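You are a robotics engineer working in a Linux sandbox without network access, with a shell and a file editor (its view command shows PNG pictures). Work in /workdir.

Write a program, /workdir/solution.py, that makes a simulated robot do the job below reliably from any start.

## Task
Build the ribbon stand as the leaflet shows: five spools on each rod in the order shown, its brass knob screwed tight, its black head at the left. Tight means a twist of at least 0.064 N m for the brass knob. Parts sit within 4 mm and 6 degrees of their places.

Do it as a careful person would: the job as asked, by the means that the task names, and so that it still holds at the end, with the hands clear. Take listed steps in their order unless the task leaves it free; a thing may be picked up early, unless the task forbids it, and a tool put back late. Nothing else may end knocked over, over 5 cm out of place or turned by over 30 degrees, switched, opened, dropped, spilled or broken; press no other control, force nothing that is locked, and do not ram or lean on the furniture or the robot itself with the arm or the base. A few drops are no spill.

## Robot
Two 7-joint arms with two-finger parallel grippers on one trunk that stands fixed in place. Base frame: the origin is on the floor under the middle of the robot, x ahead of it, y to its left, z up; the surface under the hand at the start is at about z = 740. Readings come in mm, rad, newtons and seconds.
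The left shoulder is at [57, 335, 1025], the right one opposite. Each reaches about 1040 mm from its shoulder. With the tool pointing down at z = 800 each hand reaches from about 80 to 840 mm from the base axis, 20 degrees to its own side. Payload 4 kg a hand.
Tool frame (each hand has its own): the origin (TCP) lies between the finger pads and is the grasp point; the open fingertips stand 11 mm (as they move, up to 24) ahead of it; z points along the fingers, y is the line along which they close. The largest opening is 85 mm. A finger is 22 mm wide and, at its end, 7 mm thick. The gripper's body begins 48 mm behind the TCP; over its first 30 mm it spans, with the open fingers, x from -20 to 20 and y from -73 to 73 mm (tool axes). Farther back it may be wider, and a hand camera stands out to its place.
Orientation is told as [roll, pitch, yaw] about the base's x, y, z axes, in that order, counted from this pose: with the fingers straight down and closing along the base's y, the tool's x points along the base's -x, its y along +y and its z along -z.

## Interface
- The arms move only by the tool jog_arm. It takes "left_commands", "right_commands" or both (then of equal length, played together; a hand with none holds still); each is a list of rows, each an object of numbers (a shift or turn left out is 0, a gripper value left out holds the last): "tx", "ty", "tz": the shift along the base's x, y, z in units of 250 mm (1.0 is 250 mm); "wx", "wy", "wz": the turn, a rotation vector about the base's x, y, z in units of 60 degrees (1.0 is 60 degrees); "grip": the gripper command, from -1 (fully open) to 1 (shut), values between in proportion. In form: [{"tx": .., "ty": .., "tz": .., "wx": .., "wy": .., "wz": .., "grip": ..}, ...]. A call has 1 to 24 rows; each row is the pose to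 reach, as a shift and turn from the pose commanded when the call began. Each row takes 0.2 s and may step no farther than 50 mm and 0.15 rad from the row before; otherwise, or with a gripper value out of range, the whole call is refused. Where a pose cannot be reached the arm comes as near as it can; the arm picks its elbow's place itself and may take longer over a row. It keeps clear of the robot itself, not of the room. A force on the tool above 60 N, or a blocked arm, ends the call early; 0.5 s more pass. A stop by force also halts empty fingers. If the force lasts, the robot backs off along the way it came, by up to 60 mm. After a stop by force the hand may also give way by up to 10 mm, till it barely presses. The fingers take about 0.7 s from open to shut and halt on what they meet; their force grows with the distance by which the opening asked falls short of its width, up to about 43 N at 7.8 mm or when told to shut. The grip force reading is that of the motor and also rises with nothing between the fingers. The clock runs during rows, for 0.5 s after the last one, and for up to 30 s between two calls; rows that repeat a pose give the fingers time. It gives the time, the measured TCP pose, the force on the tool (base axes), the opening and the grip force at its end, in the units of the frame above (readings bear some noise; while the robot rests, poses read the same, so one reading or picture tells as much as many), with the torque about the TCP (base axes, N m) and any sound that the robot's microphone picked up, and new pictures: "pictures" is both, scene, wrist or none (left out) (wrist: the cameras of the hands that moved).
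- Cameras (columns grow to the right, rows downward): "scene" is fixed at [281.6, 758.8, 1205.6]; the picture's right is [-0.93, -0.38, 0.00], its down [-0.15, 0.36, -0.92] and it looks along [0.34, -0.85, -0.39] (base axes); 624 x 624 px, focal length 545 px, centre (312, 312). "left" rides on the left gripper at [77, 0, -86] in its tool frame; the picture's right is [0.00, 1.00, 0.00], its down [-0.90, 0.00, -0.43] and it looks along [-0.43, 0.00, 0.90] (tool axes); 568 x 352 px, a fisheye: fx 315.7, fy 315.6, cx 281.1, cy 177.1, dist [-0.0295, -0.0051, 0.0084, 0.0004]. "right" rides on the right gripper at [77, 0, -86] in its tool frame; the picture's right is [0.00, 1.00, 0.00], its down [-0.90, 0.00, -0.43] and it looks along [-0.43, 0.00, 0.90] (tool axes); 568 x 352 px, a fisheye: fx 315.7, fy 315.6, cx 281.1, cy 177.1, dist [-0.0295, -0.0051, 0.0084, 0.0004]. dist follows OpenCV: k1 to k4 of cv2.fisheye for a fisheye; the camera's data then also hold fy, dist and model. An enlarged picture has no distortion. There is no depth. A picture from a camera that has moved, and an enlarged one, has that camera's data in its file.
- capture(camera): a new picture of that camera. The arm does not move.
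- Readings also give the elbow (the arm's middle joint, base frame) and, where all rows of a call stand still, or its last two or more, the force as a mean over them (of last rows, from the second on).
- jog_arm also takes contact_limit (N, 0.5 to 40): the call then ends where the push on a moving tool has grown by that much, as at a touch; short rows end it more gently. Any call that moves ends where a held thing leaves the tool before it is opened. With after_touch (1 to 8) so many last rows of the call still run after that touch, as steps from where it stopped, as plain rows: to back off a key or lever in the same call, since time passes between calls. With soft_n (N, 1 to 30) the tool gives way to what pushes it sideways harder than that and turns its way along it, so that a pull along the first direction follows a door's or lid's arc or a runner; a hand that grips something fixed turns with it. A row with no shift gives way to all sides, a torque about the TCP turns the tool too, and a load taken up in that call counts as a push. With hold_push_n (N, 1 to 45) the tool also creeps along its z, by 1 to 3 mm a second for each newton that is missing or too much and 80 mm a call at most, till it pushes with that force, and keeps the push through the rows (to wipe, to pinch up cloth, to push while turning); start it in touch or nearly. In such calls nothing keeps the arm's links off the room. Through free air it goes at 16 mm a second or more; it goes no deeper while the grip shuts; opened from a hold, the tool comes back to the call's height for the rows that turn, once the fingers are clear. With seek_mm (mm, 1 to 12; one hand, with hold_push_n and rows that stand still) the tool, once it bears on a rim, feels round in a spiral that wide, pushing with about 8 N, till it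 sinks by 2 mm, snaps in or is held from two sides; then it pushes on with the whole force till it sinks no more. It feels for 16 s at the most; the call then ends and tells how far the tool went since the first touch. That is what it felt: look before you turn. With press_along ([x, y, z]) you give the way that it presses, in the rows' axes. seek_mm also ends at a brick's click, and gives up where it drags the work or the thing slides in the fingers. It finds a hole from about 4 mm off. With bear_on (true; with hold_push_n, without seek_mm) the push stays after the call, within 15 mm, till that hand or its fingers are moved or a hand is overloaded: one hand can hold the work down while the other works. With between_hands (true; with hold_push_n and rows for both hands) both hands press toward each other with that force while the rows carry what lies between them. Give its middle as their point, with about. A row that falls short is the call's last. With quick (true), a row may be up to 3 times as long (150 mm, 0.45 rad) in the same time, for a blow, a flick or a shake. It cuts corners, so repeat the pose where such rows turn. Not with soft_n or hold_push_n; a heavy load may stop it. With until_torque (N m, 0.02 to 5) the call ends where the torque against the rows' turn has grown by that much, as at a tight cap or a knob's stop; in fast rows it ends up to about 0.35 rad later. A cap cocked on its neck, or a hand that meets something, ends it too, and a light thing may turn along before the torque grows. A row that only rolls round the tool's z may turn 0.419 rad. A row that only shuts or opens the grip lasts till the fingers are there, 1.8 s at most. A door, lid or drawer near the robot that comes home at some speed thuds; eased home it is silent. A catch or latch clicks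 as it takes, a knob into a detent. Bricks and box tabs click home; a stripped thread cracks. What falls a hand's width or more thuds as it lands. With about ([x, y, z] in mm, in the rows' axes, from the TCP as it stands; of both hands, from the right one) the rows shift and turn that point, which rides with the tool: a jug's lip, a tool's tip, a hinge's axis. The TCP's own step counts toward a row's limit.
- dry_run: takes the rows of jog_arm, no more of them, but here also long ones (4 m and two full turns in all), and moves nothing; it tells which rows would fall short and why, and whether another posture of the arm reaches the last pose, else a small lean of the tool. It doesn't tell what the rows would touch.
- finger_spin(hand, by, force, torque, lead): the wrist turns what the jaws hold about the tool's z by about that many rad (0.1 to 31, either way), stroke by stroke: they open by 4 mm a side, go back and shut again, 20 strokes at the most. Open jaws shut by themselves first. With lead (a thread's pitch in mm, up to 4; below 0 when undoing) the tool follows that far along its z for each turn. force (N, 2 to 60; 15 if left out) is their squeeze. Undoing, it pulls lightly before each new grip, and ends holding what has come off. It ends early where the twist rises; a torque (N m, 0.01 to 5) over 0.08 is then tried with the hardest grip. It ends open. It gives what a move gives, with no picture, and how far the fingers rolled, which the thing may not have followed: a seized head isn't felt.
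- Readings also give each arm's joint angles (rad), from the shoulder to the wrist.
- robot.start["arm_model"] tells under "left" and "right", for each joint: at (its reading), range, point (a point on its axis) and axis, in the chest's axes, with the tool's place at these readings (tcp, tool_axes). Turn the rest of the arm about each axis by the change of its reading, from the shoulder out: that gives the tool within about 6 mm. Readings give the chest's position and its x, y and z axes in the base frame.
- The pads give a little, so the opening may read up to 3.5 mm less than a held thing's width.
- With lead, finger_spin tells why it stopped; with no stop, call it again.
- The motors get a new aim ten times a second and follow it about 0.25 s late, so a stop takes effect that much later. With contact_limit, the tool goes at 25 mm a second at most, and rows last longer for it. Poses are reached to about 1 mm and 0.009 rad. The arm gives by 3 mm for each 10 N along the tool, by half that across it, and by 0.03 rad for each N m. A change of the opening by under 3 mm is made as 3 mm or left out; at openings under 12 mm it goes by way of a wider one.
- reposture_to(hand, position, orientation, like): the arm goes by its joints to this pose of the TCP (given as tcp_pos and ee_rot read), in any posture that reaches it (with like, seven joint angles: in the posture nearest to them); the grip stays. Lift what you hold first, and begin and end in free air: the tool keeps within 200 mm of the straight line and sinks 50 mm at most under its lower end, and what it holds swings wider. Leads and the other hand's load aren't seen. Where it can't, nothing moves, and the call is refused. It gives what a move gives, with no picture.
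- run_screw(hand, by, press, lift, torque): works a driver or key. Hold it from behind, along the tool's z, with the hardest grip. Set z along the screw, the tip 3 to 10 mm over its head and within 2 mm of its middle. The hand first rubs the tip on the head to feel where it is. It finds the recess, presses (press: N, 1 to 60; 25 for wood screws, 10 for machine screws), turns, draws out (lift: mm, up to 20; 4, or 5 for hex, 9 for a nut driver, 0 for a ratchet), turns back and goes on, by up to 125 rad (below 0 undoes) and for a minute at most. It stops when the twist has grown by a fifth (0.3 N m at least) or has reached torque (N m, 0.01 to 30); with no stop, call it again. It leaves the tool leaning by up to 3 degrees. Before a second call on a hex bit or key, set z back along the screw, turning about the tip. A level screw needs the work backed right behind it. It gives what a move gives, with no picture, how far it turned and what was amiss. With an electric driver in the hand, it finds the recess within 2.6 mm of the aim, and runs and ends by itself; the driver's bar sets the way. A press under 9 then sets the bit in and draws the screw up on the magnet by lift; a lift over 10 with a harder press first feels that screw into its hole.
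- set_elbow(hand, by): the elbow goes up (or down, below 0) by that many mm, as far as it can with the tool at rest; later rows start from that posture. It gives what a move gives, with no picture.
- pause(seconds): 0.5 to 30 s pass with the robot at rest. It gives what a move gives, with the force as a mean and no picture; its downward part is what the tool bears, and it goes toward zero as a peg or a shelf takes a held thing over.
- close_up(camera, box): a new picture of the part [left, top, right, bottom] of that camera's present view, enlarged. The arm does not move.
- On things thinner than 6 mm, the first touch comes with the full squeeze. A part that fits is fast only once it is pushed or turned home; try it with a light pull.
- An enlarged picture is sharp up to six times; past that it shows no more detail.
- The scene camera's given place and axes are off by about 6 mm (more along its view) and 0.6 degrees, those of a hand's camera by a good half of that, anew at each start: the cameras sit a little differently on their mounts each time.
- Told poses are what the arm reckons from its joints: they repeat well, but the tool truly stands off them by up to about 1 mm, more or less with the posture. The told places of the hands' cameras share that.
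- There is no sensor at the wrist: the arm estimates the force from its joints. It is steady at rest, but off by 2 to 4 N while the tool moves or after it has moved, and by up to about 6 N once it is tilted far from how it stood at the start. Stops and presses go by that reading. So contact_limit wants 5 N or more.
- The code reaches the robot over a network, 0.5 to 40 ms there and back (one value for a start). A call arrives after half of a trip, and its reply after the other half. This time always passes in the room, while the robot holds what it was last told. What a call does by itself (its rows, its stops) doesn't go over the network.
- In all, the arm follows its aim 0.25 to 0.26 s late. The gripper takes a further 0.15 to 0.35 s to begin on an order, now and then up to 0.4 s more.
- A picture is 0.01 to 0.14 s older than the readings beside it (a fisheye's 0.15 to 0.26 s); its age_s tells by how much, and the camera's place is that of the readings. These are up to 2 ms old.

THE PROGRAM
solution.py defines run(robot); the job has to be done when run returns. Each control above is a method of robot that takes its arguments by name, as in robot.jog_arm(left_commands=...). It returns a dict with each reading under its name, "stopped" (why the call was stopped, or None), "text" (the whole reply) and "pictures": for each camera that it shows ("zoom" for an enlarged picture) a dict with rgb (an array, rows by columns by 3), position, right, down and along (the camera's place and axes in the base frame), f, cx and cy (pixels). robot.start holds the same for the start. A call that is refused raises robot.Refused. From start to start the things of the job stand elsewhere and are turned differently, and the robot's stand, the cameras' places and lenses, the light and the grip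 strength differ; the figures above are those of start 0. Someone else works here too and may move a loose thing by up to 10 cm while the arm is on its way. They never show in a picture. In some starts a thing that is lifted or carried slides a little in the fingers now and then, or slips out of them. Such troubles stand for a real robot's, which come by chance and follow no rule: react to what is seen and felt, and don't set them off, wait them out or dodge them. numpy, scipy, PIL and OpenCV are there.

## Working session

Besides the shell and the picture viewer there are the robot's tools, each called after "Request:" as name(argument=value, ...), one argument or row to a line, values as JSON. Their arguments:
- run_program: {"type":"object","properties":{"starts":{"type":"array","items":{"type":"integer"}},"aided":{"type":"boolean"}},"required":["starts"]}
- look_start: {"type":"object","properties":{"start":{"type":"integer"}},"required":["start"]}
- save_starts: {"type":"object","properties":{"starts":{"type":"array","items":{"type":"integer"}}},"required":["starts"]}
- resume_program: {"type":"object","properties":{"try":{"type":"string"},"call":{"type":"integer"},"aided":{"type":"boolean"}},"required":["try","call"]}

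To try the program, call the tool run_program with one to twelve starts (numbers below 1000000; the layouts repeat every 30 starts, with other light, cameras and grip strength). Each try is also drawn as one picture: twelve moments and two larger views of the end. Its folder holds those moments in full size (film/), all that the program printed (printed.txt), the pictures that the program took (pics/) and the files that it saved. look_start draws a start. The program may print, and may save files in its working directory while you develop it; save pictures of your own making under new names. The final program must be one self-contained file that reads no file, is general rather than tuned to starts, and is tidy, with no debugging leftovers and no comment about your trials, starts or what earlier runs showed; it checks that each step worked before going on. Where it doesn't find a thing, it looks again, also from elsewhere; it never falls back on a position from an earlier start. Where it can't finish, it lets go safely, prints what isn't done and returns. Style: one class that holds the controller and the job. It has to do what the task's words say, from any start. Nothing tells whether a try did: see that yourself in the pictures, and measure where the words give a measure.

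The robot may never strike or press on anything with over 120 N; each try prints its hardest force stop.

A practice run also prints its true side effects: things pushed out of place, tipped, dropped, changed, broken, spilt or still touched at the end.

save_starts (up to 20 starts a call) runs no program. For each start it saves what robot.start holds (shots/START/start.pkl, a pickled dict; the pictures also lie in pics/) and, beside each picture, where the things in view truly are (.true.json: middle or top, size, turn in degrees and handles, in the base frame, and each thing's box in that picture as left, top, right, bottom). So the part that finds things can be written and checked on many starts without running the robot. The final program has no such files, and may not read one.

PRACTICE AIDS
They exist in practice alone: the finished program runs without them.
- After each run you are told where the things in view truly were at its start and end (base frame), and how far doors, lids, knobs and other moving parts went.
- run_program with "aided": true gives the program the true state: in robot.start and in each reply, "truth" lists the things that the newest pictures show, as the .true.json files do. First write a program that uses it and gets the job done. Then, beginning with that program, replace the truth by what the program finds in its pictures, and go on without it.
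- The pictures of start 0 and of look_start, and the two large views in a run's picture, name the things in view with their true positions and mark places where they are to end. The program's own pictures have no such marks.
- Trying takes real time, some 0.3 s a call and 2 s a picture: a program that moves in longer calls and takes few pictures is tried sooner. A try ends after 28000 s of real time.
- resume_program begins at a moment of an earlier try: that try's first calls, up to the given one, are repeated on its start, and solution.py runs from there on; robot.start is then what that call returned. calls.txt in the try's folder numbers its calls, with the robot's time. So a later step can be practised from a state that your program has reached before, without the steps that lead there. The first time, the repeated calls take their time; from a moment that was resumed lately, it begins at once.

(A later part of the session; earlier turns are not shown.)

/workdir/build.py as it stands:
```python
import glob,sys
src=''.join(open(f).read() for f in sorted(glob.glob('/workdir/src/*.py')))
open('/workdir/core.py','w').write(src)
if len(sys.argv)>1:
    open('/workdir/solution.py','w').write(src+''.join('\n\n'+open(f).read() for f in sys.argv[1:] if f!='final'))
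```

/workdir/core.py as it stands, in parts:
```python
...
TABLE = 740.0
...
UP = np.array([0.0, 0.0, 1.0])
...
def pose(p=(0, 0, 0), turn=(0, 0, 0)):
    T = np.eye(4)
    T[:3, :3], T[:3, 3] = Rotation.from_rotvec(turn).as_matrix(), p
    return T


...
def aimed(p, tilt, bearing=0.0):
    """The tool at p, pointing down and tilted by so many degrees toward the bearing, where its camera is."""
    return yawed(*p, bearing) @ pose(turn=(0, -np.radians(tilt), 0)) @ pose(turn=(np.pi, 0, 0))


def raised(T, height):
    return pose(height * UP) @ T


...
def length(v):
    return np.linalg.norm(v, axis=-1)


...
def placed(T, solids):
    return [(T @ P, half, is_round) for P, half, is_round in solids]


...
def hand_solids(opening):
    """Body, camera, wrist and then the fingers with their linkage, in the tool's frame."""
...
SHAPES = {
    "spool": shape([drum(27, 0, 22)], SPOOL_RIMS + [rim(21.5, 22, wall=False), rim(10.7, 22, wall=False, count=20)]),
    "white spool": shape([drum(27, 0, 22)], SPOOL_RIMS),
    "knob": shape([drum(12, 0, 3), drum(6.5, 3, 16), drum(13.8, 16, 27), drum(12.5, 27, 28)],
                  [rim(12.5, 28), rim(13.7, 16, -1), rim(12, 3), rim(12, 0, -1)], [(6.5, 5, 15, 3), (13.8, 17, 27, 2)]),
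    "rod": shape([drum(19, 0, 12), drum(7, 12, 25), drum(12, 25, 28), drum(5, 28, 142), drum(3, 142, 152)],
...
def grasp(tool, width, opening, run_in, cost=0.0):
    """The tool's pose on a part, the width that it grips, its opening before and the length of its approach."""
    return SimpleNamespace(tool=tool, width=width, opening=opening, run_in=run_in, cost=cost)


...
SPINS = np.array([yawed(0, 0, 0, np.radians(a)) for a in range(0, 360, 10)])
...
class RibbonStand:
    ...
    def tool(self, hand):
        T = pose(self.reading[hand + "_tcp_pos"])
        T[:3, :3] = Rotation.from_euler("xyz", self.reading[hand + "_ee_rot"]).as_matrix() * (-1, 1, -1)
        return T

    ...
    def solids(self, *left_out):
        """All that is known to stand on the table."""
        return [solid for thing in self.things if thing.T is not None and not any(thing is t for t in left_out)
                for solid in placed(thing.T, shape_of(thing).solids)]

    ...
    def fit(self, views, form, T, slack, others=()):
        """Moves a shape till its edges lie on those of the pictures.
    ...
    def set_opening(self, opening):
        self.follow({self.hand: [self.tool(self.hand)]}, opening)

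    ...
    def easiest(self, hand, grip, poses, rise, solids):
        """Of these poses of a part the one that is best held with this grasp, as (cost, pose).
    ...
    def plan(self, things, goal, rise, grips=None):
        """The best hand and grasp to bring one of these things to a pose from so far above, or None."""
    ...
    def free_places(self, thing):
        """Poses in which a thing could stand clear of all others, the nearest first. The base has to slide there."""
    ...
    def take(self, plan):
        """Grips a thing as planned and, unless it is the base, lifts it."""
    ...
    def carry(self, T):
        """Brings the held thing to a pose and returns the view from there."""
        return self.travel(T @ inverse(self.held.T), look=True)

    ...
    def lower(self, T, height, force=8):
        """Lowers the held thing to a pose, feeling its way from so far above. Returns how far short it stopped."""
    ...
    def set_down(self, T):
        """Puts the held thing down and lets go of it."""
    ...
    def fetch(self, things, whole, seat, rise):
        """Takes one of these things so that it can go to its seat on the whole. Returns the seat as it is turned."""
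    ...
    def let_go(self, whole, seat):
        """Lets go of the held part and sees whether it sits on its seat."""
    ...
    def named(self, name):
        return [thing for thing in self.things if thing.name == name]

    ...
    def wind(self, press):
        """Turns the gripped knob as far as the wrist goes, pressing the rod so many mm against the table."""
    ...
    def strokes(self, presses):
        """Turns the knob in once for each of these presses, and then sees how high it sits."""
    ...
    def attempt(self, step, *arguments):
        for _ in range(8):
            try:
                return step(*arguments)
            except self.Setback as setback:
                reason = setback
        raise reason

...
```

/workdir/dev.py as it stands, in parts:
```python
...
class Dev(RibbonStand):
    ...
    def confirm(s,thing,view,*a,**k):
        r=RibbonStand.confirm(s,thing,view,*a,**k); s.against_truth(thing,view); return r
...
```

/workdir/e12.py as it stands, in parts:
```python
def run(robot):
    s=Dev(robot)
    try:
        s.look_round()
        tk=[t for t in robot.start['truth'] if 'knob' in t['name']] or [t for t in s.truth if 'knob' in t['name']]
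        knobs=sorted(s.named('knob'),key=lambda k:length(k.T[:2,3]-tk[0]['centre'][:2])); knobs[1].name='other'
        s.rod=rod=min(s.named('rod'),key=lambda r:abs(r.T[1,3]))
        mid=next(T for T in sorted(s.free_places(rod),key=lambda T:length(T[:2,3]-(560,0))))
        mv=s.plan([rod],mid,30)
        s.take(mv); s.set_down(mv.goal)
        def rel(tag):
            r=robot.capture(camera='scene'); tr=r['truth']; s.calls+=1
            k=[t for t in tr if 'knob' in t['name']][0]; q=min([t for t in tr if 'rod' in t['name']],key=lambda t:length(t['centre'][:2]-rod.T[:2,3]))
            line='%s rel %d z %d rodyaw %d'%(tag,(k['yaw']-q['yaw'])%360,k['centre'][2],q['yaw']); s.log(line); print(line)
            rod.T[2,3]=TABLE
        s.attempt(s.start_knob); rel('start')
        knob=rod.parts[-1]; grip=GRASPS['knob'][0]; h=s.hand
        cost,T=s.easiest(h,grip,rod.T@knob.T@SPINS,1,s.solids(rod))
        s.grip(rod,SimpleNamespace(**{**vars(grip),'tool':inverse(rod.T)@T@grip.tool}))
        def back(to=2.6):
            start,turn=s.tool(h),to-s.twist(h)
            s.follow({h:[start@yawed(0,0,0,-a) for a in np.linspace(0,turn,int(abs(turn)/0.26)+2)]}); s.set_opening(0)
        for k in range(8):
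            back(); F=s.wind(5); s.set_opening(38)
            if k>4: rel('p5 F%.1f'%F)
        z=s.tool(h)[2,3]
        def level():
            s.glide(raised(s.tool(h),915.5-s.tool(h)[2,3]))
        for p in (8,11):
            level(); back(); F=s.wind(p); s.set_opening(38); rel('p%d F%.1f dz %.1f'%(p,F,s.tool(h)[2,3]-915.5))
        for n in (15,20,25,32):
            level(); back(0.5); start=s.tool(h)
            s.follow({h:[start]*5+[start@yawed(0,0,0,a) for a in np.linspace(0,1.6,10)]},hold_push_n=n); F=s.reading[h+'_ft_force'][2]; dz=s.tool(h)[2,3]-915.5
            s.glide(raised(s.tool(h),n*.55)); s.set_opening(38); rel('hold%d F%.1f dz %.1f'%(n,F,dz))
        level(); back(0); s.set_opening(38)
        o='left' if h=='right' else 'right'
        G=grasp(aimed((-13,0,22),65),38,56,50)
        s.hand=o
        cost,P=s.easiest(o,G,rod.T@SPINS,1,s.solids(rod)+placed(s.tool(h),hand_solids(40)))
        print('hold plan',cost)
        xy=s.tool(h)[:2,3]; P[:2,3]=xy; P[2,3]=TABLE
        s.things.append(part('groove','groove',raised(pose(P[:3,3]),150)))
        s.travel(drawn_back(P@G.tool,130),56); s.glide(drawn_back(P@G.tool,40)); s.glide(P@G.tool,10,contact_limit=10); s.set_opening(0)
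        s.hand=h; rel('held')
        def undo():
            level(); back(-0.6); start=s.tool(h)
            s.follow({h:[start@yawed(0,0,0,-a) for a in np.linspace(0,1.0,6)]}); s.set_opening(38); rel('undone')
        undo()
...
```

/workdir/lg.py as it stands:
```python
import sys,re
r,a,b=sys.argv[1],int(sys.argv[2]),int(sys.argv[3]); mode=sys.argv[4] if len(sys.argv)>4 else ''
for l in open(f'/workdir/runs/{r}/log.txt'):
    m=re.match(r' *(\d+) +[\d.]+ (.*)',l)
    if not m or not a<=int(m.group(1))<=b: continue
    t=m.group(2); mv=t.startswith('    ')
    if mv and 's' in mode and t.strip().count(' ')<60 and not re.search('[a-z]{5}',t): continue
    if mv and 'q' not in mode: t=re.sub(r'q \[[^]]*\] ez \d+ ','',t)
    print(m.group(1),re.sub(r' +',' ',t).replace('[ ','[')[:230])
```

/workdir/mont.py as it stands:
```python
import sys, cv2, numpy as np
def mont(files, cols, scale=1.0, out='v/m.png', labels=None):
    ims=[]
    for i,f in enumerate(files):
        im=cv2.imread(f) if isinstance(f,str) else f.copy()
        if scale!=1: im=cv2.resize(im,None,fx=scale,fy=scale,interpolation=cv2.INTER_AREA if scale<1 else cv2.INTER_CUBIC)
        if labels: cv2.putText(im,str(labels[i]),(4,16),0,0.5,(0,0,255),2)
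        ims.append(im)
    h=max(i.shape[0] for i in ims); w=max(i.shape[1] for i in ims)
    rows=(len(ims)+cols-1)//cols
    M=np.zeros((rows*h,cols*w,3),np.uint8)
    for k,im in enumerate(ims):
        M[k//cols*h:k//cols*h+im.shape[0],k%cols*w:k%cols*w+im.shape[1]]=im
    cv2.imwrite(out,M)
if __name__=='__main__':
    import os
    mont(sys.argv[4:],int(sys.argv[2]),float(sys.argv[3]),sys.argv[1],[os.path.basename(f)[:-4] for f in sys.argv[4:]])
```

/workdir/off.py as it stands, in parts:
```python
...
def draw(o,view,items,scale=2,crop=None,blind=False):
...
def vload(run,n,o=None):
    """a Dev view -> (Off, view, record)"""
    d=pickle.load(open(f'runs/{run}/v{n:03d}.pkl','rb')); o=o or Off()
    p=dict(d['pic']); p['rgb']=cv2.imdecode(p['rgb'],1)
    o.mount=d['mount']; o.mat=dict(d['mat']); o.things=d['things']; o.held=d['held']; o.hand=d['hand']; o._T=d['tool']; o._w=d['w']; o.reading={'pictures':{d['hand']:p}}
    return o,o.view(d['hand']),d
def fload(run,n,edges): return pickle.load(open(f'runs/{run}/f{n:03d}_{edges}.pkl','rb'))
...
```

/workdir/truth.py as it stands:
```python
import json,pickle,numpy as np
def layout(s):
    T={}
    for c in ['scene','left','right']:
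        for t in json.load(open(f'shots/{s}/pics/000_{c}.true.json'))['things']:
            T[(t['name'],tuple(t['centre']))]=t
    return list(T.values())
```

View /workdir/runs/021_start18/film.png

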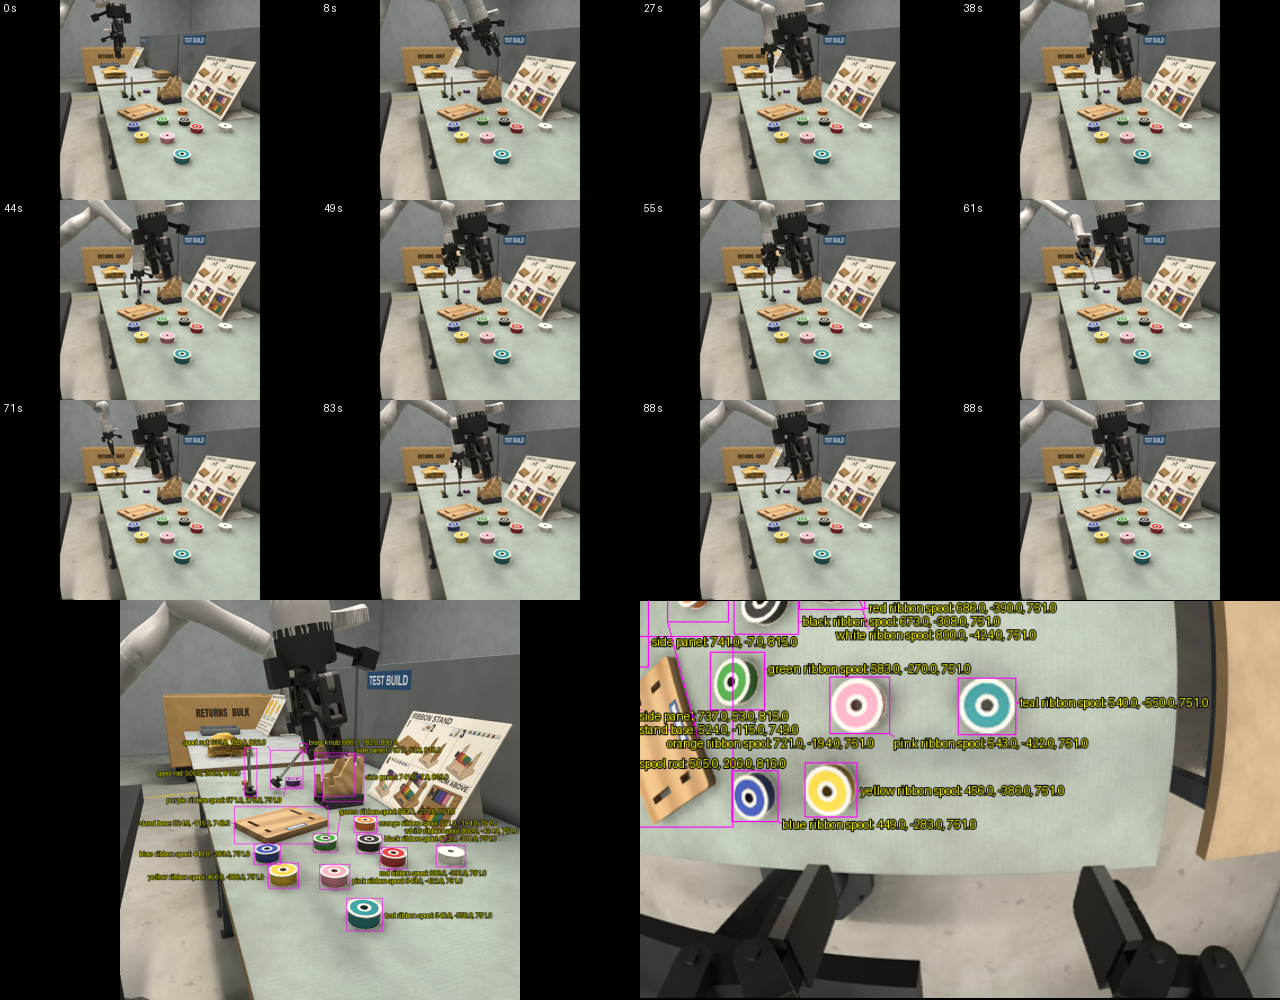

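```bash
cd /workdir && python3 lg.py 021_start18 4 40 | cut -c1-250; python3 lg.py 021_start13 4 40 | cut -c1-200
```

```text
4  r n10 err [-0.1 -0.8 -0.9] [-2 2 -1] p [480 -521 1009] F [0.1, 1.4, 0.9] Tz 0.01 w 85.2 
4 mount {'left': (array([-1.8, 0.7, -5.1]), array([-2.3, -4.2, -1.9])), 'right': (array([0.4, -2.1, 3.6]), array([-4.5, -2. , -1. ]))}
4 detect [('base', [523, -114, 758], 1.0), ('panel', [740, -6, 762], 1.0), ('rod', [536, 132, 740], 1.0), ('knob', [600, 206, 740], 1.0), ('panel', [736, 54, 762], 1.0), ('rod', [504, 207, 740], 1.0), ('knob', [503, 278, 740], 1.0),
4 > take rod left cost 0.10 tilt 0
5  l n10 err [-0.1 0.3 -0.1] [5 1 1] p [536 133 934] F [-0.1, 3.0, -0.9] Tz 0.1 w 29.5 
5  fit v8 edges 108 share 0.81 d [0.4 0.5 -0.1] [0 0 0]
5  TRUTH rod est-true [-0.5 0.7 -0.1] yaw -20.0 -72.0 tilt 0.0 0
6  l n4 err [-0.1 -0. -0.5] [-3 5 1] p [536 133 903] F [-1.6, -0.8, 0.4] Tz 0.17 w 29.5 
7  l n1 err [0.4 -0.5 2.8] [-1 -2 0] p [537 132 906] F [-3.4, 0.3, 4.8] Tz -0.03 w 5.5 
8  l n3 err [-0.6 0.4 -2.1] [1 2 0] p [536 133 944] F [-0.9, 0.5, -1.6] Tz -0.12 w 5.5 
8 > set_down .
9  l n7 err [0.5 -0.3 -0.4] [2 -2 -4] p [551 40 936] F [-2.7, -0.8, -0.8] Tz 0.06 w 5.5 
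9  refit v9 3.4 share0 0.86 max 0.89 [-1.8 -0.2 2.9] [0 2 0]
9  TRUTH rod est-true [-1.9 1.1 -2.3] yaw -0.2 -52.0 tilt 0.3 0
9 > lower . 15 6
10  l n1 err [-0.3 -0.5 -0.2] [2 -4 -4] p [552 39 936] F [-3.2, -0.2, -0.6] Tz 0.12 w 5.5 
11  l n2 err [0.3 0.5 0.7] [-3 8 4] p [552 40 924] F [-1.5, 1.6, 0.6] Tz 0.17 w 5.5 
12  l n4 err [0.3 0.1 -0.2] [2 -4 4] p [552 40 908] F [-1.5, 1.2, 1.0] Tz 0.11 w 5.5 
12 < lower -0.2
13  l n1 err [0. 0. 0.1] [0 0 0] p [552 40 908] F [-1.6, 1.3, 1.6] Tz 0.11 w 30.0 
14  l n4 err [-0.3 0.3 0. ] [0 0 0] p [552 40 938] F [-0.6, 0.9, -0.2] Tz -0.09 w 30.0 
14  fit v10 edges 108 share 0.81 d [1.4 0.3 -0.1] [0 0 0]
14  TRUTH rod est-true [-0.6 0.3 -0.1] yaw 0.0 -50.0 tilt 0.0 0
14 > start_knob
14 > take knob left cost 0.57 tilt 0
15  l n12 err [-0.4 -0.1 -0.2] [-4 3 -2] p [599 206 812] F [-1.6, 0.9, -0.3] Tz 0.09 w 44.9 
15  fit v11 edges 128 share 0.66 d [0.3 0.3 0.4] [0 0 0]
15  TRUTH knob est-true [0.1 0.5 0.4] yaw -10.0 65.0 tilt 0.0 0
16  l n5 err [-0.5 -0.6 -0.6] [5 -1 -2] p [600 206 772] F [-1.5, 0.5, 0.9] Tz 0.07 w 44.9 
17  l n1 err [0.8 0.1 0.6] [0 0 0] p [600 206 772] F [-1.4, 0.7, 1.1] Tz 0.02 w 27.6 
18  l n3 err [-0.2 0.8 0.3] [0 0 0] p [600 207 813] F [-2.2, 1.0, -0.7] Tz -0.13 w 27.6 
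19  l n13 err [0.1 -0.6 -0.5] [-7 1 4] p [526 70 935] F [-0.5, 0.2, 0.4] Tz -0.08 w 27.6 
19  refit v12 2.8 share0 0.85 max 0.90 [2.2 0. -1.7] [0 -37 0]
19  TRUTH knob est-true [0.8 0.1 2.1] yaw -49.8 26.0 tilt 1.8 1
19  fit v12 edges 108 share 0.73 d [0.5 0.2 -0. ] [0 0 0]
19  TRUTH rod est-true [-0. 0.5 -0.1] yaw 0.0 -50.0 tilt 0.0 0
19 > lower . 10 5
20  l n2 err [-0.4 0. -0.2] [0 -1 -2] p [550 42 935] F [-0.8, -0.1, -0.6] Tz 0.01 w 27.6 
21  l n1 err [0.1 0.8 0.5] [0 -1 -2] p [551 43 927] F [0.6, 2.8, -0.4] Tz 0.04 w 27.6 
22  l n3 err [0.6 -0.9 5.6] [0 -1 -2] p [551 41 922] F [0.2, 1.3, 1.6] Tz 0.0 w 27.6 stopped in row 3 (left hand): the force on the tool changed by as much as was asked; the commanded pose now lies on the row's line, as far along as 
22 < lower 5.6
23  l n1 err [-0.1 0.6 -0.8] [2 3 0] p [551 42 935] F [-0.8, 1.5, -0.5] Tz 0.04 w 27.6 
23 SETBACK the knob doesn't go onto the rod's tip
23 > start_knob
24  l n7 err [0.1 -0.3 0.7] [3 2 -2] p [525 72 935] F [-1.1, 1.1, -2.5] Tz 0.06 w 27.6 
24  refit v13 0.3 share0 0.87 max 0.88 [0. 0. -0.3] [0 -7 0]
24  TRUTH knob est-true [1.2 -0.1 1.8] yaw -50.1 26.0 tilt 0.6 1
24  fit v13 edges 108 share 0.08 d [1. -0.7 -0. ] [0 0 0]
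24 SETBACK the rod isn't where it was
24 > start_knob
24 > search rod
24 > look_at .
25  l n10 err [-0.8 0. 0.6] [-2 -1 0] p [532 44 971] F [-0.9, -0.5, -0.4] Tz -0.07 w 27.6 
26  l n15 err [0.6 -0.1 -0.5] [1 -1 5] p [530 168 970] F [1.1, 0.0, -1.0] Tz -0.23 w 27.6 
27  l n20 err [-0.7 -0.3 -0.3] [-4 -4 -3] p [429 -4 970] F [-0.8, 0.2, -1.2] Tz -0.15 w 27.6 
27 detect [('rod', None, None)]
28  l n19 err [0.2 1. 0.5] [7 -1 1] p [480 521 1010] F [0.5, 1.8, -1.2] Tz -0.14 w 27.6 
28 > survey 220
29  l n13 err [0.6 -0.6 -0.5] [-8 -2 -1] p [561 219 1040] F [-1.4, -0.5, -2.8] Tz -0.04 w 27.6 
29  r n13 err [0.1 0.1 -0.5] [2 2 -2] p [560 -220 1040] F [0.0, 1.9, 0.9] Tz -0.03 w 85.2 
30  l n6 err [-0.5 0.3 -0.1] [4 7 3] p [650 220 1040] F [0.2, 0.2, -1.8] Tz -0.06 w 27.6 
30  r n6 err [0.1 -0.1 0.7] [0 -2 4] p [650 -220 1041] F [0.8, 0.6, 1.1] Tz 0.09 w 85.2 
31  l n7 err [0. -0.8 0.6] [2 -6 4] p [500 219 1041] F [-1.4, -0.3, -3.3] Tz 0.02 w 27.6 
31  r n7 err [-0.2 -0.4 -0.2] [-3 1 3] p [500 -220 1040] F [0.1, 1.6, 1.2] Tz -0.03 w 85.2 
32  r n10 err [-0.1 -0.5 -0.1] [-4 2 -4] p [480 -520 1010] F [-0.1, 1.9, 1.0] Tz -0.11 w 85.2 
32 detect [('rod', [964, -215, 740], 1.0)]
32 > set_down .
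33  l n12 err [9.2 -1.1 80.6] [-12 -14 -8] p [608 206 881] F [-3.0, -0.1, 1.1] Tz -0.11 w 27.6 stops so far: 1, the hardest at 60 N | stopped in row 9 (left hand): the force on the tool passed its limit at 60 N (the readings are from
33 SETBACK the left hand met something on its way
33 > start_knob
33 > set_down .
34  l n6 err [23.8 -5.6 80.6] [-19 -52 -12] p [622 201 881] F [-3.4, 0.4, 4.1] Tz 0.07 w 28.3 stops so far: 2, the hardest at 77 N | stopped in row 3 (left hand): the force on the tool passed its limit at 77 N (the readings are from 
34 SETBACK the left hand met something on its way
34 > start_knob
34 > set_down .
35  l n6 err [42.2 -11.1 73.7] [-38 -102 -14] p [641 196 874] F [-2.3, 0.2, -1.3] Tz -0.02 w 34.0 stops so far: 3, the hardest at 77 N | stopped in row 3 (left hand): the force on the tool passed its limit at 63 N (the readings are f
35 SETBACK the left hand met something on its way
35 > start_knob
35 > set_down .
36  l n7 err [60.1 -16.4 72.4] [-39 -128 -16] p [658 190 873] F [-3.5, 1.6, 2.9] Tz -0.09 w 33.1 stops so far: 4, the hardest at 80 N | stopped in row 3 (left hand): the force on the tool passed its limit at 80 N (the readings are fr
36 SETBACK the left hand met something on its way
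36 > start_knob
36 > set_down .
37  l n7 err [81.9 -21.9 69.9] [-43 -157 -18] p [680 185 870] F [-1.5, -0.1, 3.2] Tz -0.01 w 31.9 stops so far: 5, the hardest at 80 N | stopped in row 3 (left hand): the force on the tool passed its limit at 78 N (the readings are f
37 SETBACK the left hand met something on its way
37 > start_knob
37 > set_down .
38  l n8 err [106.7 -28.5 64.7] [-48 -194 -20] p [705 178 865] F [-0.2, 0.2, -1.8] Tz 0.09 w 30.4 stops so far: 6, the hardest at 80 N | stopped in row 3 (left hand): the force on the tool passed its limit at 67 N (the readings are f
38 SETBACK the left hand met something on its way
38 Traceback (most recent call last):
4  r n10 err [0.6 -0.3 0.3] [-2 4 0] p [481 -520 1010] F [0.0, 0.2, -0.5] Tz 0.06 w 85.2 
4 mount {'left': (array([2.1, -4. , -3.2]), array([-2.1, -6.8, -3.9])), 'right': (array([0.3, -1.5, -4.8]), array([-1. , 0.8, 2.4]))}
4 detect [('base', [611, -96, 758], 1.0), ('panel', [672, 186, 762], 1.0), ('rod', [633, 44, 740], 1.0), ('knob', [530, 184, 740], 1.0), ('panel', [698, 240, 762], 1.0), ('rod', [563, 78, 740], 1.0), 
4 > take rod left cost 0.14 tilt 30
5  l n12 err [-0.9 -0.2 0.2] [0 -1 -2] p [609 44 932] F [-0.3, 0.1, -1.5] Tz 0.02 w 29.4 
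5  fit v8 edges 108 share 0.57 d [0.3 0.3 0.1] [0 0 0]
5 SETBACK the rod isn't where it was
5 Traceback (most recent call last):
```

```bash
cd /workdir && cat > s1.py <<'EOF'
from off import *
ims=[]
for run,n in (('021_start18',11),('021_start18',12),('020_start10',42),('020_start10',41)):
    o,v,d=vload(run,n)
    if n==11: T=fload(run,n,128)['T']
    elif n==12: T=d['held'].thing.T
    else:
        rod=[t for t in o.things if t.kind=='rod' and t.parts][0]; T=rod.T@rod.parts[-1].T
        T,sh=o.fit([v],SHAPES['knob'],T,(5,5,5,0,0,0)); print(sh)
    im=draw(o,v,[('knob',T)],scale=6,crop=50); ims.append(cv2.resize(im,None,fx=560/max(im.shape),fy=560/max(im.shape)))
mont(ims,2,out='v/a.png')
EOF
python3 s1.py
```

```text
0.7375
0.8904109589041096
```

View /workdir/v/a.png

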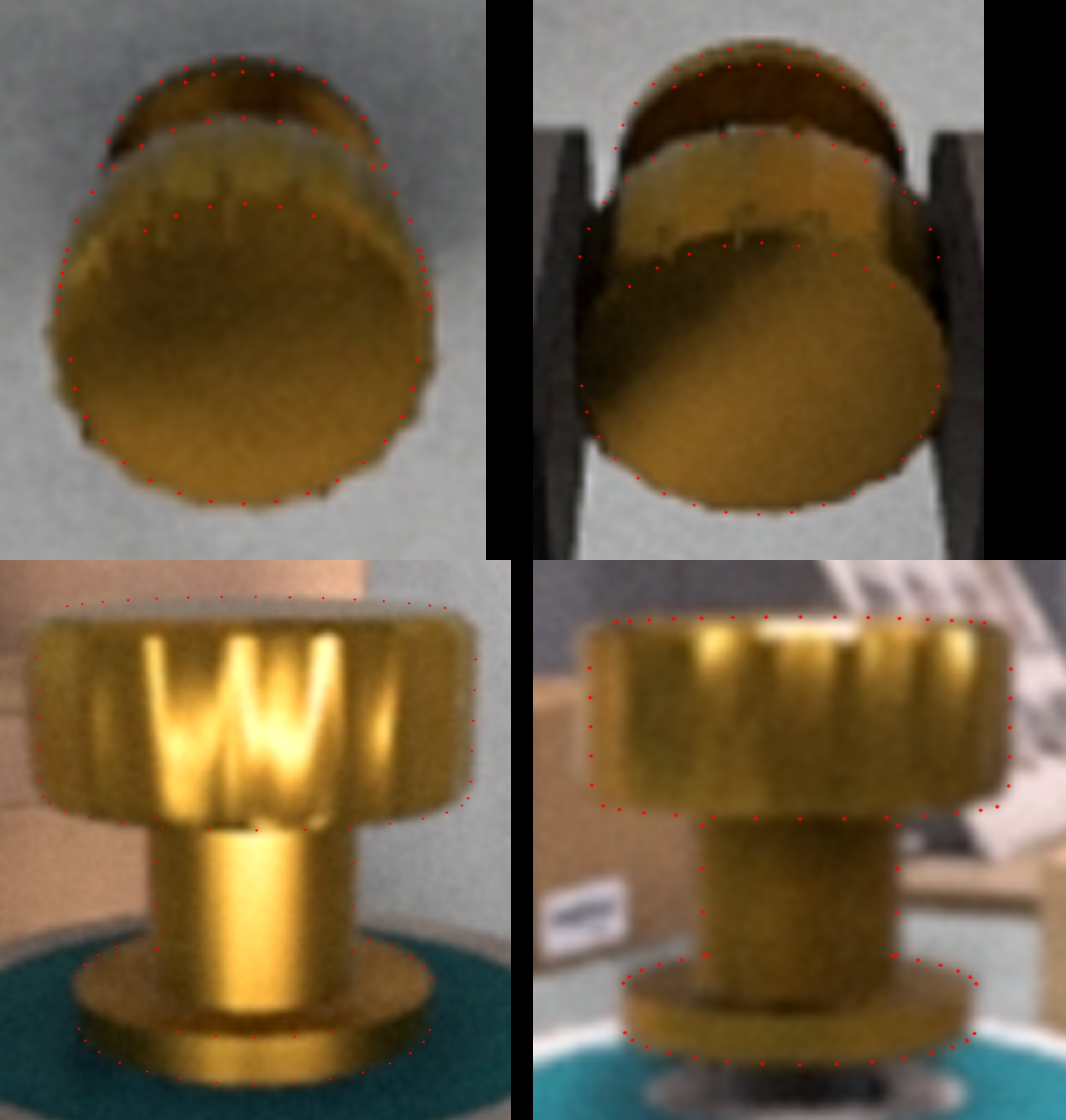

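```bash
cd /workdir && python3 - <<'EOF'
s=open('e12.py').read()
s=s.replace("""        mid=next(T for T in sorted(s.free_places(rod),key=lambda T:length(T[:2,3]-(560,0))))
        mv=s.plan([rod],mid,30)
        s.take(mv); s.set_down(mv.goal)
""","")
s=s.replace("s.attempt(s.start_knob); rel('start')","""seat=s.fetch(s.named('knob'),rod,pose(146*UP),18); s.confirm(rod,s.carry(raised(rod.T@seat,18)@pose((-40,0,0)))); rod.T[2,3]=TABLE
        s.lower(rod.T@seat,10,5); s.wind(4); s.let_go(rod,pose(148.5*UP)); rel('start')""")
s=s.replace("for p in (8,11):","for p in (8,):").replace("(15,20,25,32)","(12,15,17)")
s=s.replace("""        G=grasp(aimed((-13,0,22),65),38,56,50)
        s.hand=o
        cost,P=s.easiest(o,G,rod.T@SPINS,1,s.solids(rod)+placed(s.tool(h),hand_solids(40)))
""","""        s.hand=o; opts=[]
        for G in [grasp(aimed((-13,0,24),65),38,56,50),grasp(aimed((-13,0,24),58),38,56,50),grasp(aimed((6,0,28),-35),38,56,50)]:
            opts.append((*s.easiest(o,G,rod.T@SPINS,1,s.solids(rod)+placed(s.tool(h),hand_solids(40))),G))
        cost,P,G=min(opts,key=lambda o:o[0]); print([round(o[0],2) for o in opts])
""")
s=s.replace("level(); back(0); s.set_opening(38)","level(); back(1.2 if h=='left' else -1.2); s.set_opening(38)")
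open('e12.py','w').write(s)
EOF
python3 build.py dev.py e12.py
```

```text
(no output)
```

Request:
run_program(
  starts=[0,2,6],
  aided=true,
)

```text
start 0: the program ran to its end; ended at 313 s after 121 calls; force stops 0; side effects: rack rod is still touched; picture: runs/022_start0/film.png
truly, at the start (base frame, mm): stand base middle [716.0, -28.0, 749.0], turned -80.0 degrees; side panel middle [685.0, 185.0, 815.0], turned -97.0 degrees; side panel middle [677.0, 125.0, 815.0], turned -97.0 degrees; spool rod middle [535.0, 53.0, 816.0], turned -79.0 degrees; red ribbon spool middle [717.0, -296.0, 751.0], turned 94.0 degrees; orange ribbon spool middle [770.0, -183.0, 751.0], turned -104.0 degrees; yellow ribbon spool middle [540.0, -334.0, 751.0], turned -88.0 degrees; green ribbon spool middle [571.0, -127.0, 751.0], turned -73.0 degrees; teal ribbon spool middle [496.0, -418.0, 751.0], turned 79.0 degrees; spool rod middle [487.0, 131.0, 816.0], turned -101.0 degrees; black ribbon spool middle [586.0, -246.0, 751.0], turned -65.0 degrees; blue ribbon spool middle [478.0, -185.0, 751.0], turned -131.0 degrees; purple ribbon spool middle [756.0, 323.0, 751.0], turned -103.0 degrees; pink ribbon spool middle [638.0, -352.0, 751.0], turned 89.0 degrees; white ribbon spool middle [732.0, -388.0, 751.0], turned -37.0 degrees; brass knob middle [577.0, 198.0, 754.0], turned 92.0 degrees
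truly, at the end (base frame, mm): stand base middle [716.0, -28.0, 749.0], turned -80.0 degrees; side panel middle [685.0, 185.0, 815.0], turned -97.0 degrees; side panel middle [677.0, 125.0, 815.0], turned -97.0 degrees; spool rod middle [535.0, 50.0, 816.0], turned 73.0 degrees; red ribbon spool middle [717.0, -296.0, 751.0], turned 94.0 degrees; orange ribbon spool middle [770.0, -183.0, 751.0], turned -104.0 degrees; yellow ribbon spool middle [540.0, -334.0, 751.0], turned -88.0 degrees; green ribbon spool middle [571.0, -127.0, 751.0], turned -73.0 degrees; teal ribbon spool middle [496.0, -418.0, 751.0], turned 79.0 degrees; spool rod middle [487.0, 131.0, 816.0], turned -101.0 degrees; black ribbon spool middle [586.0, -246.0, 751.0], turned -65.0 degrees; blue ribbon spool middle [478.0, -185.0, 751.0], turned -131.0 degrees; purple ribbon spool middle [756.0, 323.0, 751.0], turned -103.0 degrees; pink ribbon spool middle [638.0, -352.0, 751.0], turned 89.0 degrees; white ribbon spool middle [732.0, -388.0, 751.0], turned -37.0 degrees; brass knob middle [535.0, 52.0, 897.0], turned -125.0 degrees
start rel 34 z 903 rodyaw -82
p5 F6.9 rel 55 z 898 rodyaw -92
p5 F9.1 rel 173 z 897 rodyaw -147
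p5 F9.7 rel 169 z 897 rodyaw -81
p8 F13.2 dz -1.2 rel 163 z 897 rodyaw -14
hold12 F10.6 dz 0.0 rel 163 z 897 rodyaw -106
hold15 F16.7 dz -0.6 rel 160 z 897 rodyaw 165
hold17 F16.9 dz -0.9 rel 161 z 897 rodyaw 73
[np.float64(0.61), np.float64(0.95), np.float64(1.64)]
hold plan 0.6103392223911233
held rel 160 z 897 rodyaw 74
undone rel 218 z 897 rodyaw 74
spin None rel 165 z 897 rodyaw 73
spin 0.1 rel 162 z 897 rodyaw 74
spin 0.15 rel 161 z 897 rodyaw 73
spin 0.25 rel 162 z 897 rodyaw 73
spin 0.4 rel 162 z 897 rodyaw 73

start 2: the program ran to its end; ended at 27 s after 5 calls; force stops 0; side effects: none; picture: runs/022_start2/film.png
truly, at the start (base frame, mm): stand base middle [705.0, 27.0, 749.0], turned -65.0 degrees; side panel middle [752.0, 270.0, 815.0], turned -68.0 degrees; side panel middle [775.0, 215.0, 815.0], turned -68.0 degrees; spool rod middle [511.0, 153.0, 816.0], turned -124.0 degrees; red ribbon spool middle [761.0, -277.0, 751.0], turned -87.0 degrees; orange ribbon spool middle [723.0, -181.0, 751.0], turned 82.0 degrees; yellow ribbon spool middle [497.0, -233.0, 751.0], turned -99.0 degrees; green ribbon spool middle [631.0, -158.0, 751.0], turned -152.0 degrees; teal ribbon spool middle [549.0, -418.0, 751.0], turned 37.0 degrees; spool rod middle [458.0, 223.0, 816.0], turned -134.0 degrees; black ribbon spool middle [624.0, -252.0, 751.0], turned -104.0 degrees; blue ribbon spool middle [513.0, -37.0, 751.0], turned -160.0 degrees; purple ribbon spool middle [690.0, 371.0, 751.0], turned 75.0 degrees; pink ribbon spool middle [640.0, -367.0, 751.0], turned 115.0 degrees; white ribbon spool middle [858.0, -323.0, 751.0], turned 77.0 degrees; brass knob middle [604.0, 184.0, 754.0], turned 51.0 degrees
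truly, at the end (base frame, mm): stand base middle [705.0, 27.0, 749.0], turned -65.0 degrees; side panel middle [752.0, 270.0, 815.0], turned -68.0 degrees; side panel middle [775.0, 215.0, 815.0], turned -68.0 degrees; spool rod middle [511.0, 153.0, 816.0], turned -124.0 degrees; red ribbon spool middle [761.0, -277.0, 751.0], turned -87.0 degrees; orange ribbon spool middle [723.0, -181.0, 751.0], turned 82.0 degrees; yellow ribbon spool middle [497.0, -233.0, 751.0], turned -99.0 degrees; green ribbon spool middle [631.0, -158.0, 751.0], turned -152.0 degrees; teal ribbon spool middle [549.0, -418.0, 751.0], turned 37.0 degrees; spool rod middle [458.0, 223.0, 816.0], turned -134.0 degrees; black ribbon spool middle [624.0, -252.0, 751.0], turned -104.0 degrees; blue ribbon spool middle [513.0, -37.0, 751.0], turned -160.0 degrees; purple ribbon spool middle [690.0, 371.0, 751.0], turned 75.0 degrees; pink ribbon spool middle [640.0, -367.0, 751.0], turned 115.0 degrees; white ribbon spool middle [858.0, -323.0, 751.0], turned 77.0 degrees; brass knob middle [604.0, 184.0, 754.0], turned 51.0 degrees
5 the knob isn't where it was
EXC Setback("the knob isn't where it was")

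start 6: the program ran to its end; ended at 311 s after 120 calls; force stops 0; side effects: rack rod is still touched; picture: runs/022_start6/film.png
truly, at the start (base frame, mm): stand base middle [646.0, 1.0, 749.0], turned 169.0 degrees; side panel middle [723.0, 226.0, 815.0], turned -89.0 degrees; side panel middle [725.0, 166.0, 815.0], turned -89.0 degrees; spool rod middle [470.0, 9.0, 816.0], turned 46.0 degrees; red ribbon spool middle [756.0, -151.0, 751.0], turned -53.0 degrees; orange ribbon spool middle [668.0, -144.0, 751.0], turned -84.0 degrees; yellow ribbon spool middle [439.0, -190.0, 751.0], turned -158.0 degrees; green ribbon spool middle [550.0, -167.0, 751.0], turned -64.0 degrees; teal ribbon spool middle [480.0, -281.0, 751.0], turned 30.0 degrees; spool rod middle [443.0, 132.0, 816.0], turned -19.0 degrees; black ribbon spool middle [682.0, -279.0, 751.0], turned -85.0 degrees; blue ribbon spool middle [461.0, -105.0, 751.0], turned 176.0 degrees; purple ribbon spool middle [693.0, 314.0, 751.0], turned -4.0 degrees; pink ribbon spool middle [503.0, -372.0, 751.0], turned -86.0 degrees; white ribbon spool middle [662.0, -403.0, 751.0], turned -90.0 degrees; brass knob middle [485.0, 191.0, 754.0], turned -120.0 degrees
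truly, at the end (base frame, mm): stand base middle [646.0, 1.0, 749.0], turned 169.0 degrees; side panel middle [723.0, 226.0, 815.0], turned -89.0 degrees; side panel middle [725.0, 166.0, 815.0], turned -89.0 degrees; spool rod middle [472.0, 8.0, 816.0], turned -178.0 degrees; red ribbon spool middle [756.0, -151.0, 751.0], turned -53.0 degrees; orange ribbon spool middle [668.0, -144.0, 751.0], turned -84.0 degrees; yellow ribbon spool middle [439.0, -190.0, 751.0], turned -158.0 degrees; green ribbon spool middle [550.0, -167.0, 751.0], turned -64.0 degrees; teal ribbon spool middle [480.0, -281.0, 751.0], turned 30.0 degrees; spool rod middle [443.0, 132.0, 816.0], turned -19.0 degrees; black ribbon spool middle [682.0, -279.0, 751.0], turned -85.0 degrees; blue ribbon spool middle [461.0, -105.0, 751.0], turned 176.0 degrees; purple ribbon spool middle [693.0, 314.0, 751.0], turned -4.0 degrees; pink ribbon spool middle [503.0, -372.0, 751.0], turned -86.0 degrees; brass knob middle [472.0, 8.0, 897.0], turned -22.0 degrees; brass knob middle [580.0, 274.0, 754.0], turned -48.0 degrees
start rel 359 z 903 rodyaw 45
p5 F7.6 rel 31 z 898 rodyaw 26
p5 F7.5 rel 167 z 897 rodyaw -49
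p5 F6.2 rel 162 z 897 rodyaw 20
p8 F11.1 dz -0.6 rel 155 z 897 rodyaw 95
hold12 F10.6 dz -0.3 rel 155 z 897 rodyaw 3
hold15 F14.8 dz -0.1 rel 154 z 897 rodyaw -87
hold17 F14.4 dz -0.4 rel 155 z 897 rodyaw -178
[inf, np.float64(1.26), np.float64(1.42)]
hold plan 1.2641084351686307
held rel 154 z 897 rodyaw -178
undone rel 212 z 897 rodyaw -178
spin None rel 156 z 897 rodyaw -178
spin 0.1 rel 156 z 897 rodyaw -178
spin 0.15 rel 156 z 897 rodyaw -178
spin 0.25 rel 155 z 897 rodyaw -178
spin 0.4 rel 156 z 897 rodyaw -178
```

```bash
cd /workdir && for s in 0 6; do tail -32 runs/022_start$s/log.txt | cut -c1-420 | sed 's/q \[[^]]*\] ez [0-9]* //' | grep -v " n[0-9]* err" ; done; python3 lg.py 022_start2 4 6
```

```text
  91  207.9 hold17 F16.9 dz -0.9 rel 161 z 897 rodyaw 73
 100  223.7 held rel 160 z 897 rodyaw 74
 106  230.7 undone rel 218 z 897 rodyaw 74
 108  262.1     l  p [536  51 915] F [-1.2, 0.9, 1.1] Tz 0.04 w 40.7 fingers rolled: 1.274 | strokes: 4 | stopped: it turns too hard, or the strokes slip, at about 0.53 N m
 109  262.1 spin None rel 165 z 897 rodyaw 73
 111  275.0     l  p [536  51 915] F [-0.8, 1.8, 0.8] Tz -0.02 w 40.7 fingers rolled: 0.035 | strokes: 2 | stopped: the twist at the wrist rose to the torque asked for
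 112  275.0 spin 0.1 rel 162 z 897 rodyaw 74
 114  287.7     l  p [536  51 915] F [-0.3, 1.0, 1.0] Tz -0.08 w 40.7 fingers rolled: 0.035 | strokes: 2 | stopped: the twist at the wrist rose to the torque asked for
 115  287.7 spin 0.15 rel 161 z 897 rodyaw 73
 117  300.3     l  p [536  51 916] F [-0.9, 1.3, 0.3] Tz -0.03 w 41.2 fingers rolled: 0.035 | strokes: 2 | stopped: the twist at the wrist rose to the torque asked for
 118  300.3 spin 0.25 rel 162 z 897 rodyaw 73
 120  313.3     l  p [536  51 916] F [-0.6, 0.5, 0.7] Tz -0.02 w 40.7 fingers rolled: 0.192 | strokes: 2 | stopped: the twist at the wrist rose to the torque asked for
 121  313.3 spin 0.4 rel 162 z 897 rodyaw 73
  90  205.9 hold17 F14.4 dz -0.4 rel 155 z 897 rodyaw -178
  99  222.5 held rel 154 z 897 rodyaw -178
 105  230.1 undone rel 212 z 897 rodyaw -178
 107  260.0     l  p [472   9 916] F [-1.8, -0.2, 1.4] Tz -0.11 w 41.1 fingers rolled: 1.292 | strokes: 4 | stopped: it turns too hard, or the strokes slip, at about 0.57 N m
 108  260.0 spin None rel 156 z 897 rodyaw -178
 110  272.5     l  p [472   9 916] F [-1.4, 1.5, 0.2] Tz -0.12 w 40.8 fingers rolled: 0.017 | strokes: 2 | stopped: the twist at the wrist rose to the torque asked for
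 111  272.5 spin 0.1 rel 156 z 897 rodyaw -178
 113  285.4     l  p [471   9 916] F [-0.5, -0.2, -0.8] Tz -0.03 w 40.8 fingers rolled: 0.035 | strokes: 2 | stopped: the twist at the wrist rose to the torque asked for
 114  285.4 spin 0.15 rel 156 z 897 rodyaw -178
 116  298.4     l  p [472   9 915] F [-1.4, 0.3, -0.9] Tz -0.2 w 41.1 fingers rolled: 0.035 | strokes: 2 | stopped: the twist at the wrist rose to the torque asked for
 117  298.4 spin 0.25 rel 155 z 897 rodyaw -178
 119  311.4     l  p [472  10 916] F [-2.5, 1.8, -0.3] Tz -0.12 w 41.1 fingers rolled: 0.192 | strokes: 2 | stopped: the twist at the wrist rose to the torque asked for
 120  311.4 spin 0.4 rel 156 z 897 rodyaw -178
4  r n10 err [0.2 -0.1 0.2] [-4 6 0] p [480 -520 1010] F [-1.4, -0.2, 0.5] Tz -0.08 w 85.2 
4 mount {'left': (array([-3.6, 1.7, 0.7]), array([-4.7, -3.8, 1.7])), 'right': (array([1.9, -0.8, -1.8]), array([-0.3, 0.1, 0.4]))}
4 detect [('base', [706, 27, 758], 1.0), ('panel', [775, 215, 762], 1.0), ('rod', [511, 153, 740], 1.0), ('knob', [604, 184, 740], 1.0), ('panel', [752, 270, 762], 1.0), ('rod', [458, 223, 740], 1.0), ('knob', [581, 320, 740], 1.0),
4 > take knob left cost 0.50 tilt 0
5  l n13 err [-0.3 -0.5 0.3] [-3 4 3] p [604 183 812] F [0.3, 0.4, -0.7] Tz 0.06 w 45.3 
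5  fit v8 edges 128 share 0.58 d [-0.5 -0.2 0.1] [0 0 0]
5 SETBACK the knob isn't where it was
5 Traceback (most recent call last):
```

```bash
cd /workdir
python3 lg.py 020_start1 4 22 | cut -c1-260; python3 lg.py 019_start14 40 70 | tail -14 | cut -c1-200
```

```text
4  r n10 err [-0.3 -0.5 0.4] [1 -1 6] p [480 -520 1010] F [-0.1, 1.2, -0.3] Tz -0.06 w 85.1 
4 mount {'left': (array([2.9, -0.5, -5.3]), array([-2.3, 6. , 0.4])), 'right': (array([1.4, 1.6, -5.5]), array([-0.8, 1.2, 2.3]))}
4 detect [('base', [597, -13, 758], 1.0), ('panel', [764, 30, 762], 1.0), ('rod', [646, 218, 740], 1.0), ('knob', [565, 183, 740], 1.0), ('panel', [758, 90, 762], 1.0), ('rod', [464, 165, 740], 1.0), ('knob', [609, 324, 740], 1.0), 
4 > set_panel -67
4 > make_way panel,panel,base .
4 > take base right cost 0.37 tilt 0
5  l n10 err [-0.7 -0.2 -0.5] [0 -3 -2] p [479 520 1010] F [2.1, 0.6, 0.8] Tz -0.03 w 85.1 
6  r n20 err [-0.2 0.6 -0.4] [-4 -2 -4] p [570 -97 815] F [-0.1, 0.4, -2.0] Tz -0.09 w 29.5 
6  fit v8 edges 454 share 1.0 d [0.2 0.4 0.1] [0 0 1]
6  TRUTH base est-true [-0.4 0.5 0.1] yaw 89.0 89.0 tilt 0.0 0
7  r n5 err [0.3 -0.3 6. ] [2 4 2] p [570 -98 776] F [0.7, 0.2, -0.7] Tz -0.12 w 29.5 stopped in row 5 (right hand): the force on the tool changed by as much as was asked; the commanded pose now lies on the row's line, as far along 
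8  r n1 err [0. 0. 0.] [0 0 0] p [570 -98 776] F [0.8, 0.2, -0.7] Tz -0.12 w 29.5 
9  r n5 err [0.3 0.7 -0.2] [0 0 0] p [571 -97 821] F [-0.7, -0.9, -1.6] Tz -0.26 w 29.5 
9 SETBACK the fingers met something on their way to the base
9 > set_panel -67
9 > search base
9 > look_at .
10  r n12 err [-0.6 -0.3 -0.4] [3 -5 2] p [579 -23 970] F [1.0, 0.3, -1.7] Tz 0.02 w 85.1 
11  r n11 err [0.2 -0.1 0.2] [-2 3 -1] p [552 -135 970] F [1.3, 2.2, -0.3] Tz -0.18 w 85.1 
12  r n17 err [-0.1 -0.2 -0.3] [0 1 -3] p [468 10 970] F [-0.6, 0.0, -0.9] Tz 0.16 w 85.1 
12 detect [('base', [597, -13, 758], 1.0)]
12 > make_way panel,panel,base .
12 > take base right cost 0.17 tilt 0
13  r p [468 10 970] F [-1.3, -1.7, -0.8] Tz 0.4 w 85.1 right hand out of reach, approached as far as the arm can: row 1
14  r n13 err [0. 0.3 0. ] [-2 2 3] p [570 -97 815] F [-1.8, 0.6, -2.1] Tz -0.23 w 30.1 
14  fit v13 edges 454 share 1.0 d [-0.1 0.2 -0.3] [0 0 2]
14  TRUTH base est-true [-0.3 0.4 -0.3] yaw 89.0 89.0 tilt 0.0 0
15  r n5 err [-0.5 0. 6.2] [0 2 1] p [570 -97 776] F [0.8, -1.2, 0.8] Tz -0.13 w 30.1 stopped in row 5 (right hand): the force on the tool changed by as much as was asked; the commanded pose now lies on the row's line, as far along a
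16  r n1 err [0.1 0.1 0.1] [0 0 0] p [570 -97 776] F [1.0, -0.9, 0.3] Tz -0.13 w 30.1 
17  r n5 err [0.5 -0.9 -0.3] [-2 0 0] p [570 -98 821] F [1.7, 1.1, -1.8] Tz -0.43 w 30.1 
17 SETBACK the fingers met something on their way to the base
17 > set_panel -67
17 > search base
17 > look_at .
18  r n12 err [-0.4 0.6 0.4] [2 2 -3] p [579 -22 970] F [-0.8, -0.6, -0.5] Tz -0.06 w 85.1 
19  r n11 err [0.1 -0.4 -0.2] [3 2 2] p [552 -135 970] F [0.7, 0.5, -1.2] Tz -0.22 w 85.1 
20  r n17 err [0.4 -0. -0.1] [-3 -2 0] p [469 10 970] F [0.5, -2.0, -0.5] Tz 0.37 w 85.1 
20 detect [('base', [597, -12, 758], 1.0)]
20 > make_way panel,panel,base .
20 > take base right cost 0.17 tilt 0
21  r n13 err [-0.5 0.4 -0.2] [0 0 3] p [570 -97 815] F [0.0, 0.7, -1.2] Tz -0.17 w 30.1 
21  fit v18 edges 454 share 1.0 d [-0.4 0.2 0. ] [0 0 2]
21  TRUTH base est-true [-0.4 0.4 0. ] yaw 89.0 89.0 tilt 0.0 0
22  r n5 err [0.1 0.1 6. ] [2 0 2] p [570 -97 776] F [0.4, 1.4, 0.2] Tz -0.23 w 30.1 stopped in row 5 (right hand): the force on the tool changed by as much as was asked; the commanded pose now lies on the row's line, as far along as
40  l n1 err [-0.7 -0.4 0. ] [0 0 -2] p [572 -69 776] F [-1.1, -0.9, 0.9] Tz -0.03 w 29.7 
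41  l n4 err [-2.5 -0.3 -6.4] [-3 10 6] p [559 -66 808] F [-0.7, -0.5, 0.1] Tz 0.03 w 29.7 
41  fit v14 edges 454 share 0.98 d [-0.6 -4.9 -0.7] [0 0 -17]
41  TRUTH base est-true [0.3 0.8 -0.7] yaw 76.0 76.0 tilt 0.0 0
42  l n22 err [-0.1 0.6 -0.2] [-2 2 -2] p [480 521 1010] F [-1.1, -1.2, -0.1] Tz 0.04 w 29.7 
```

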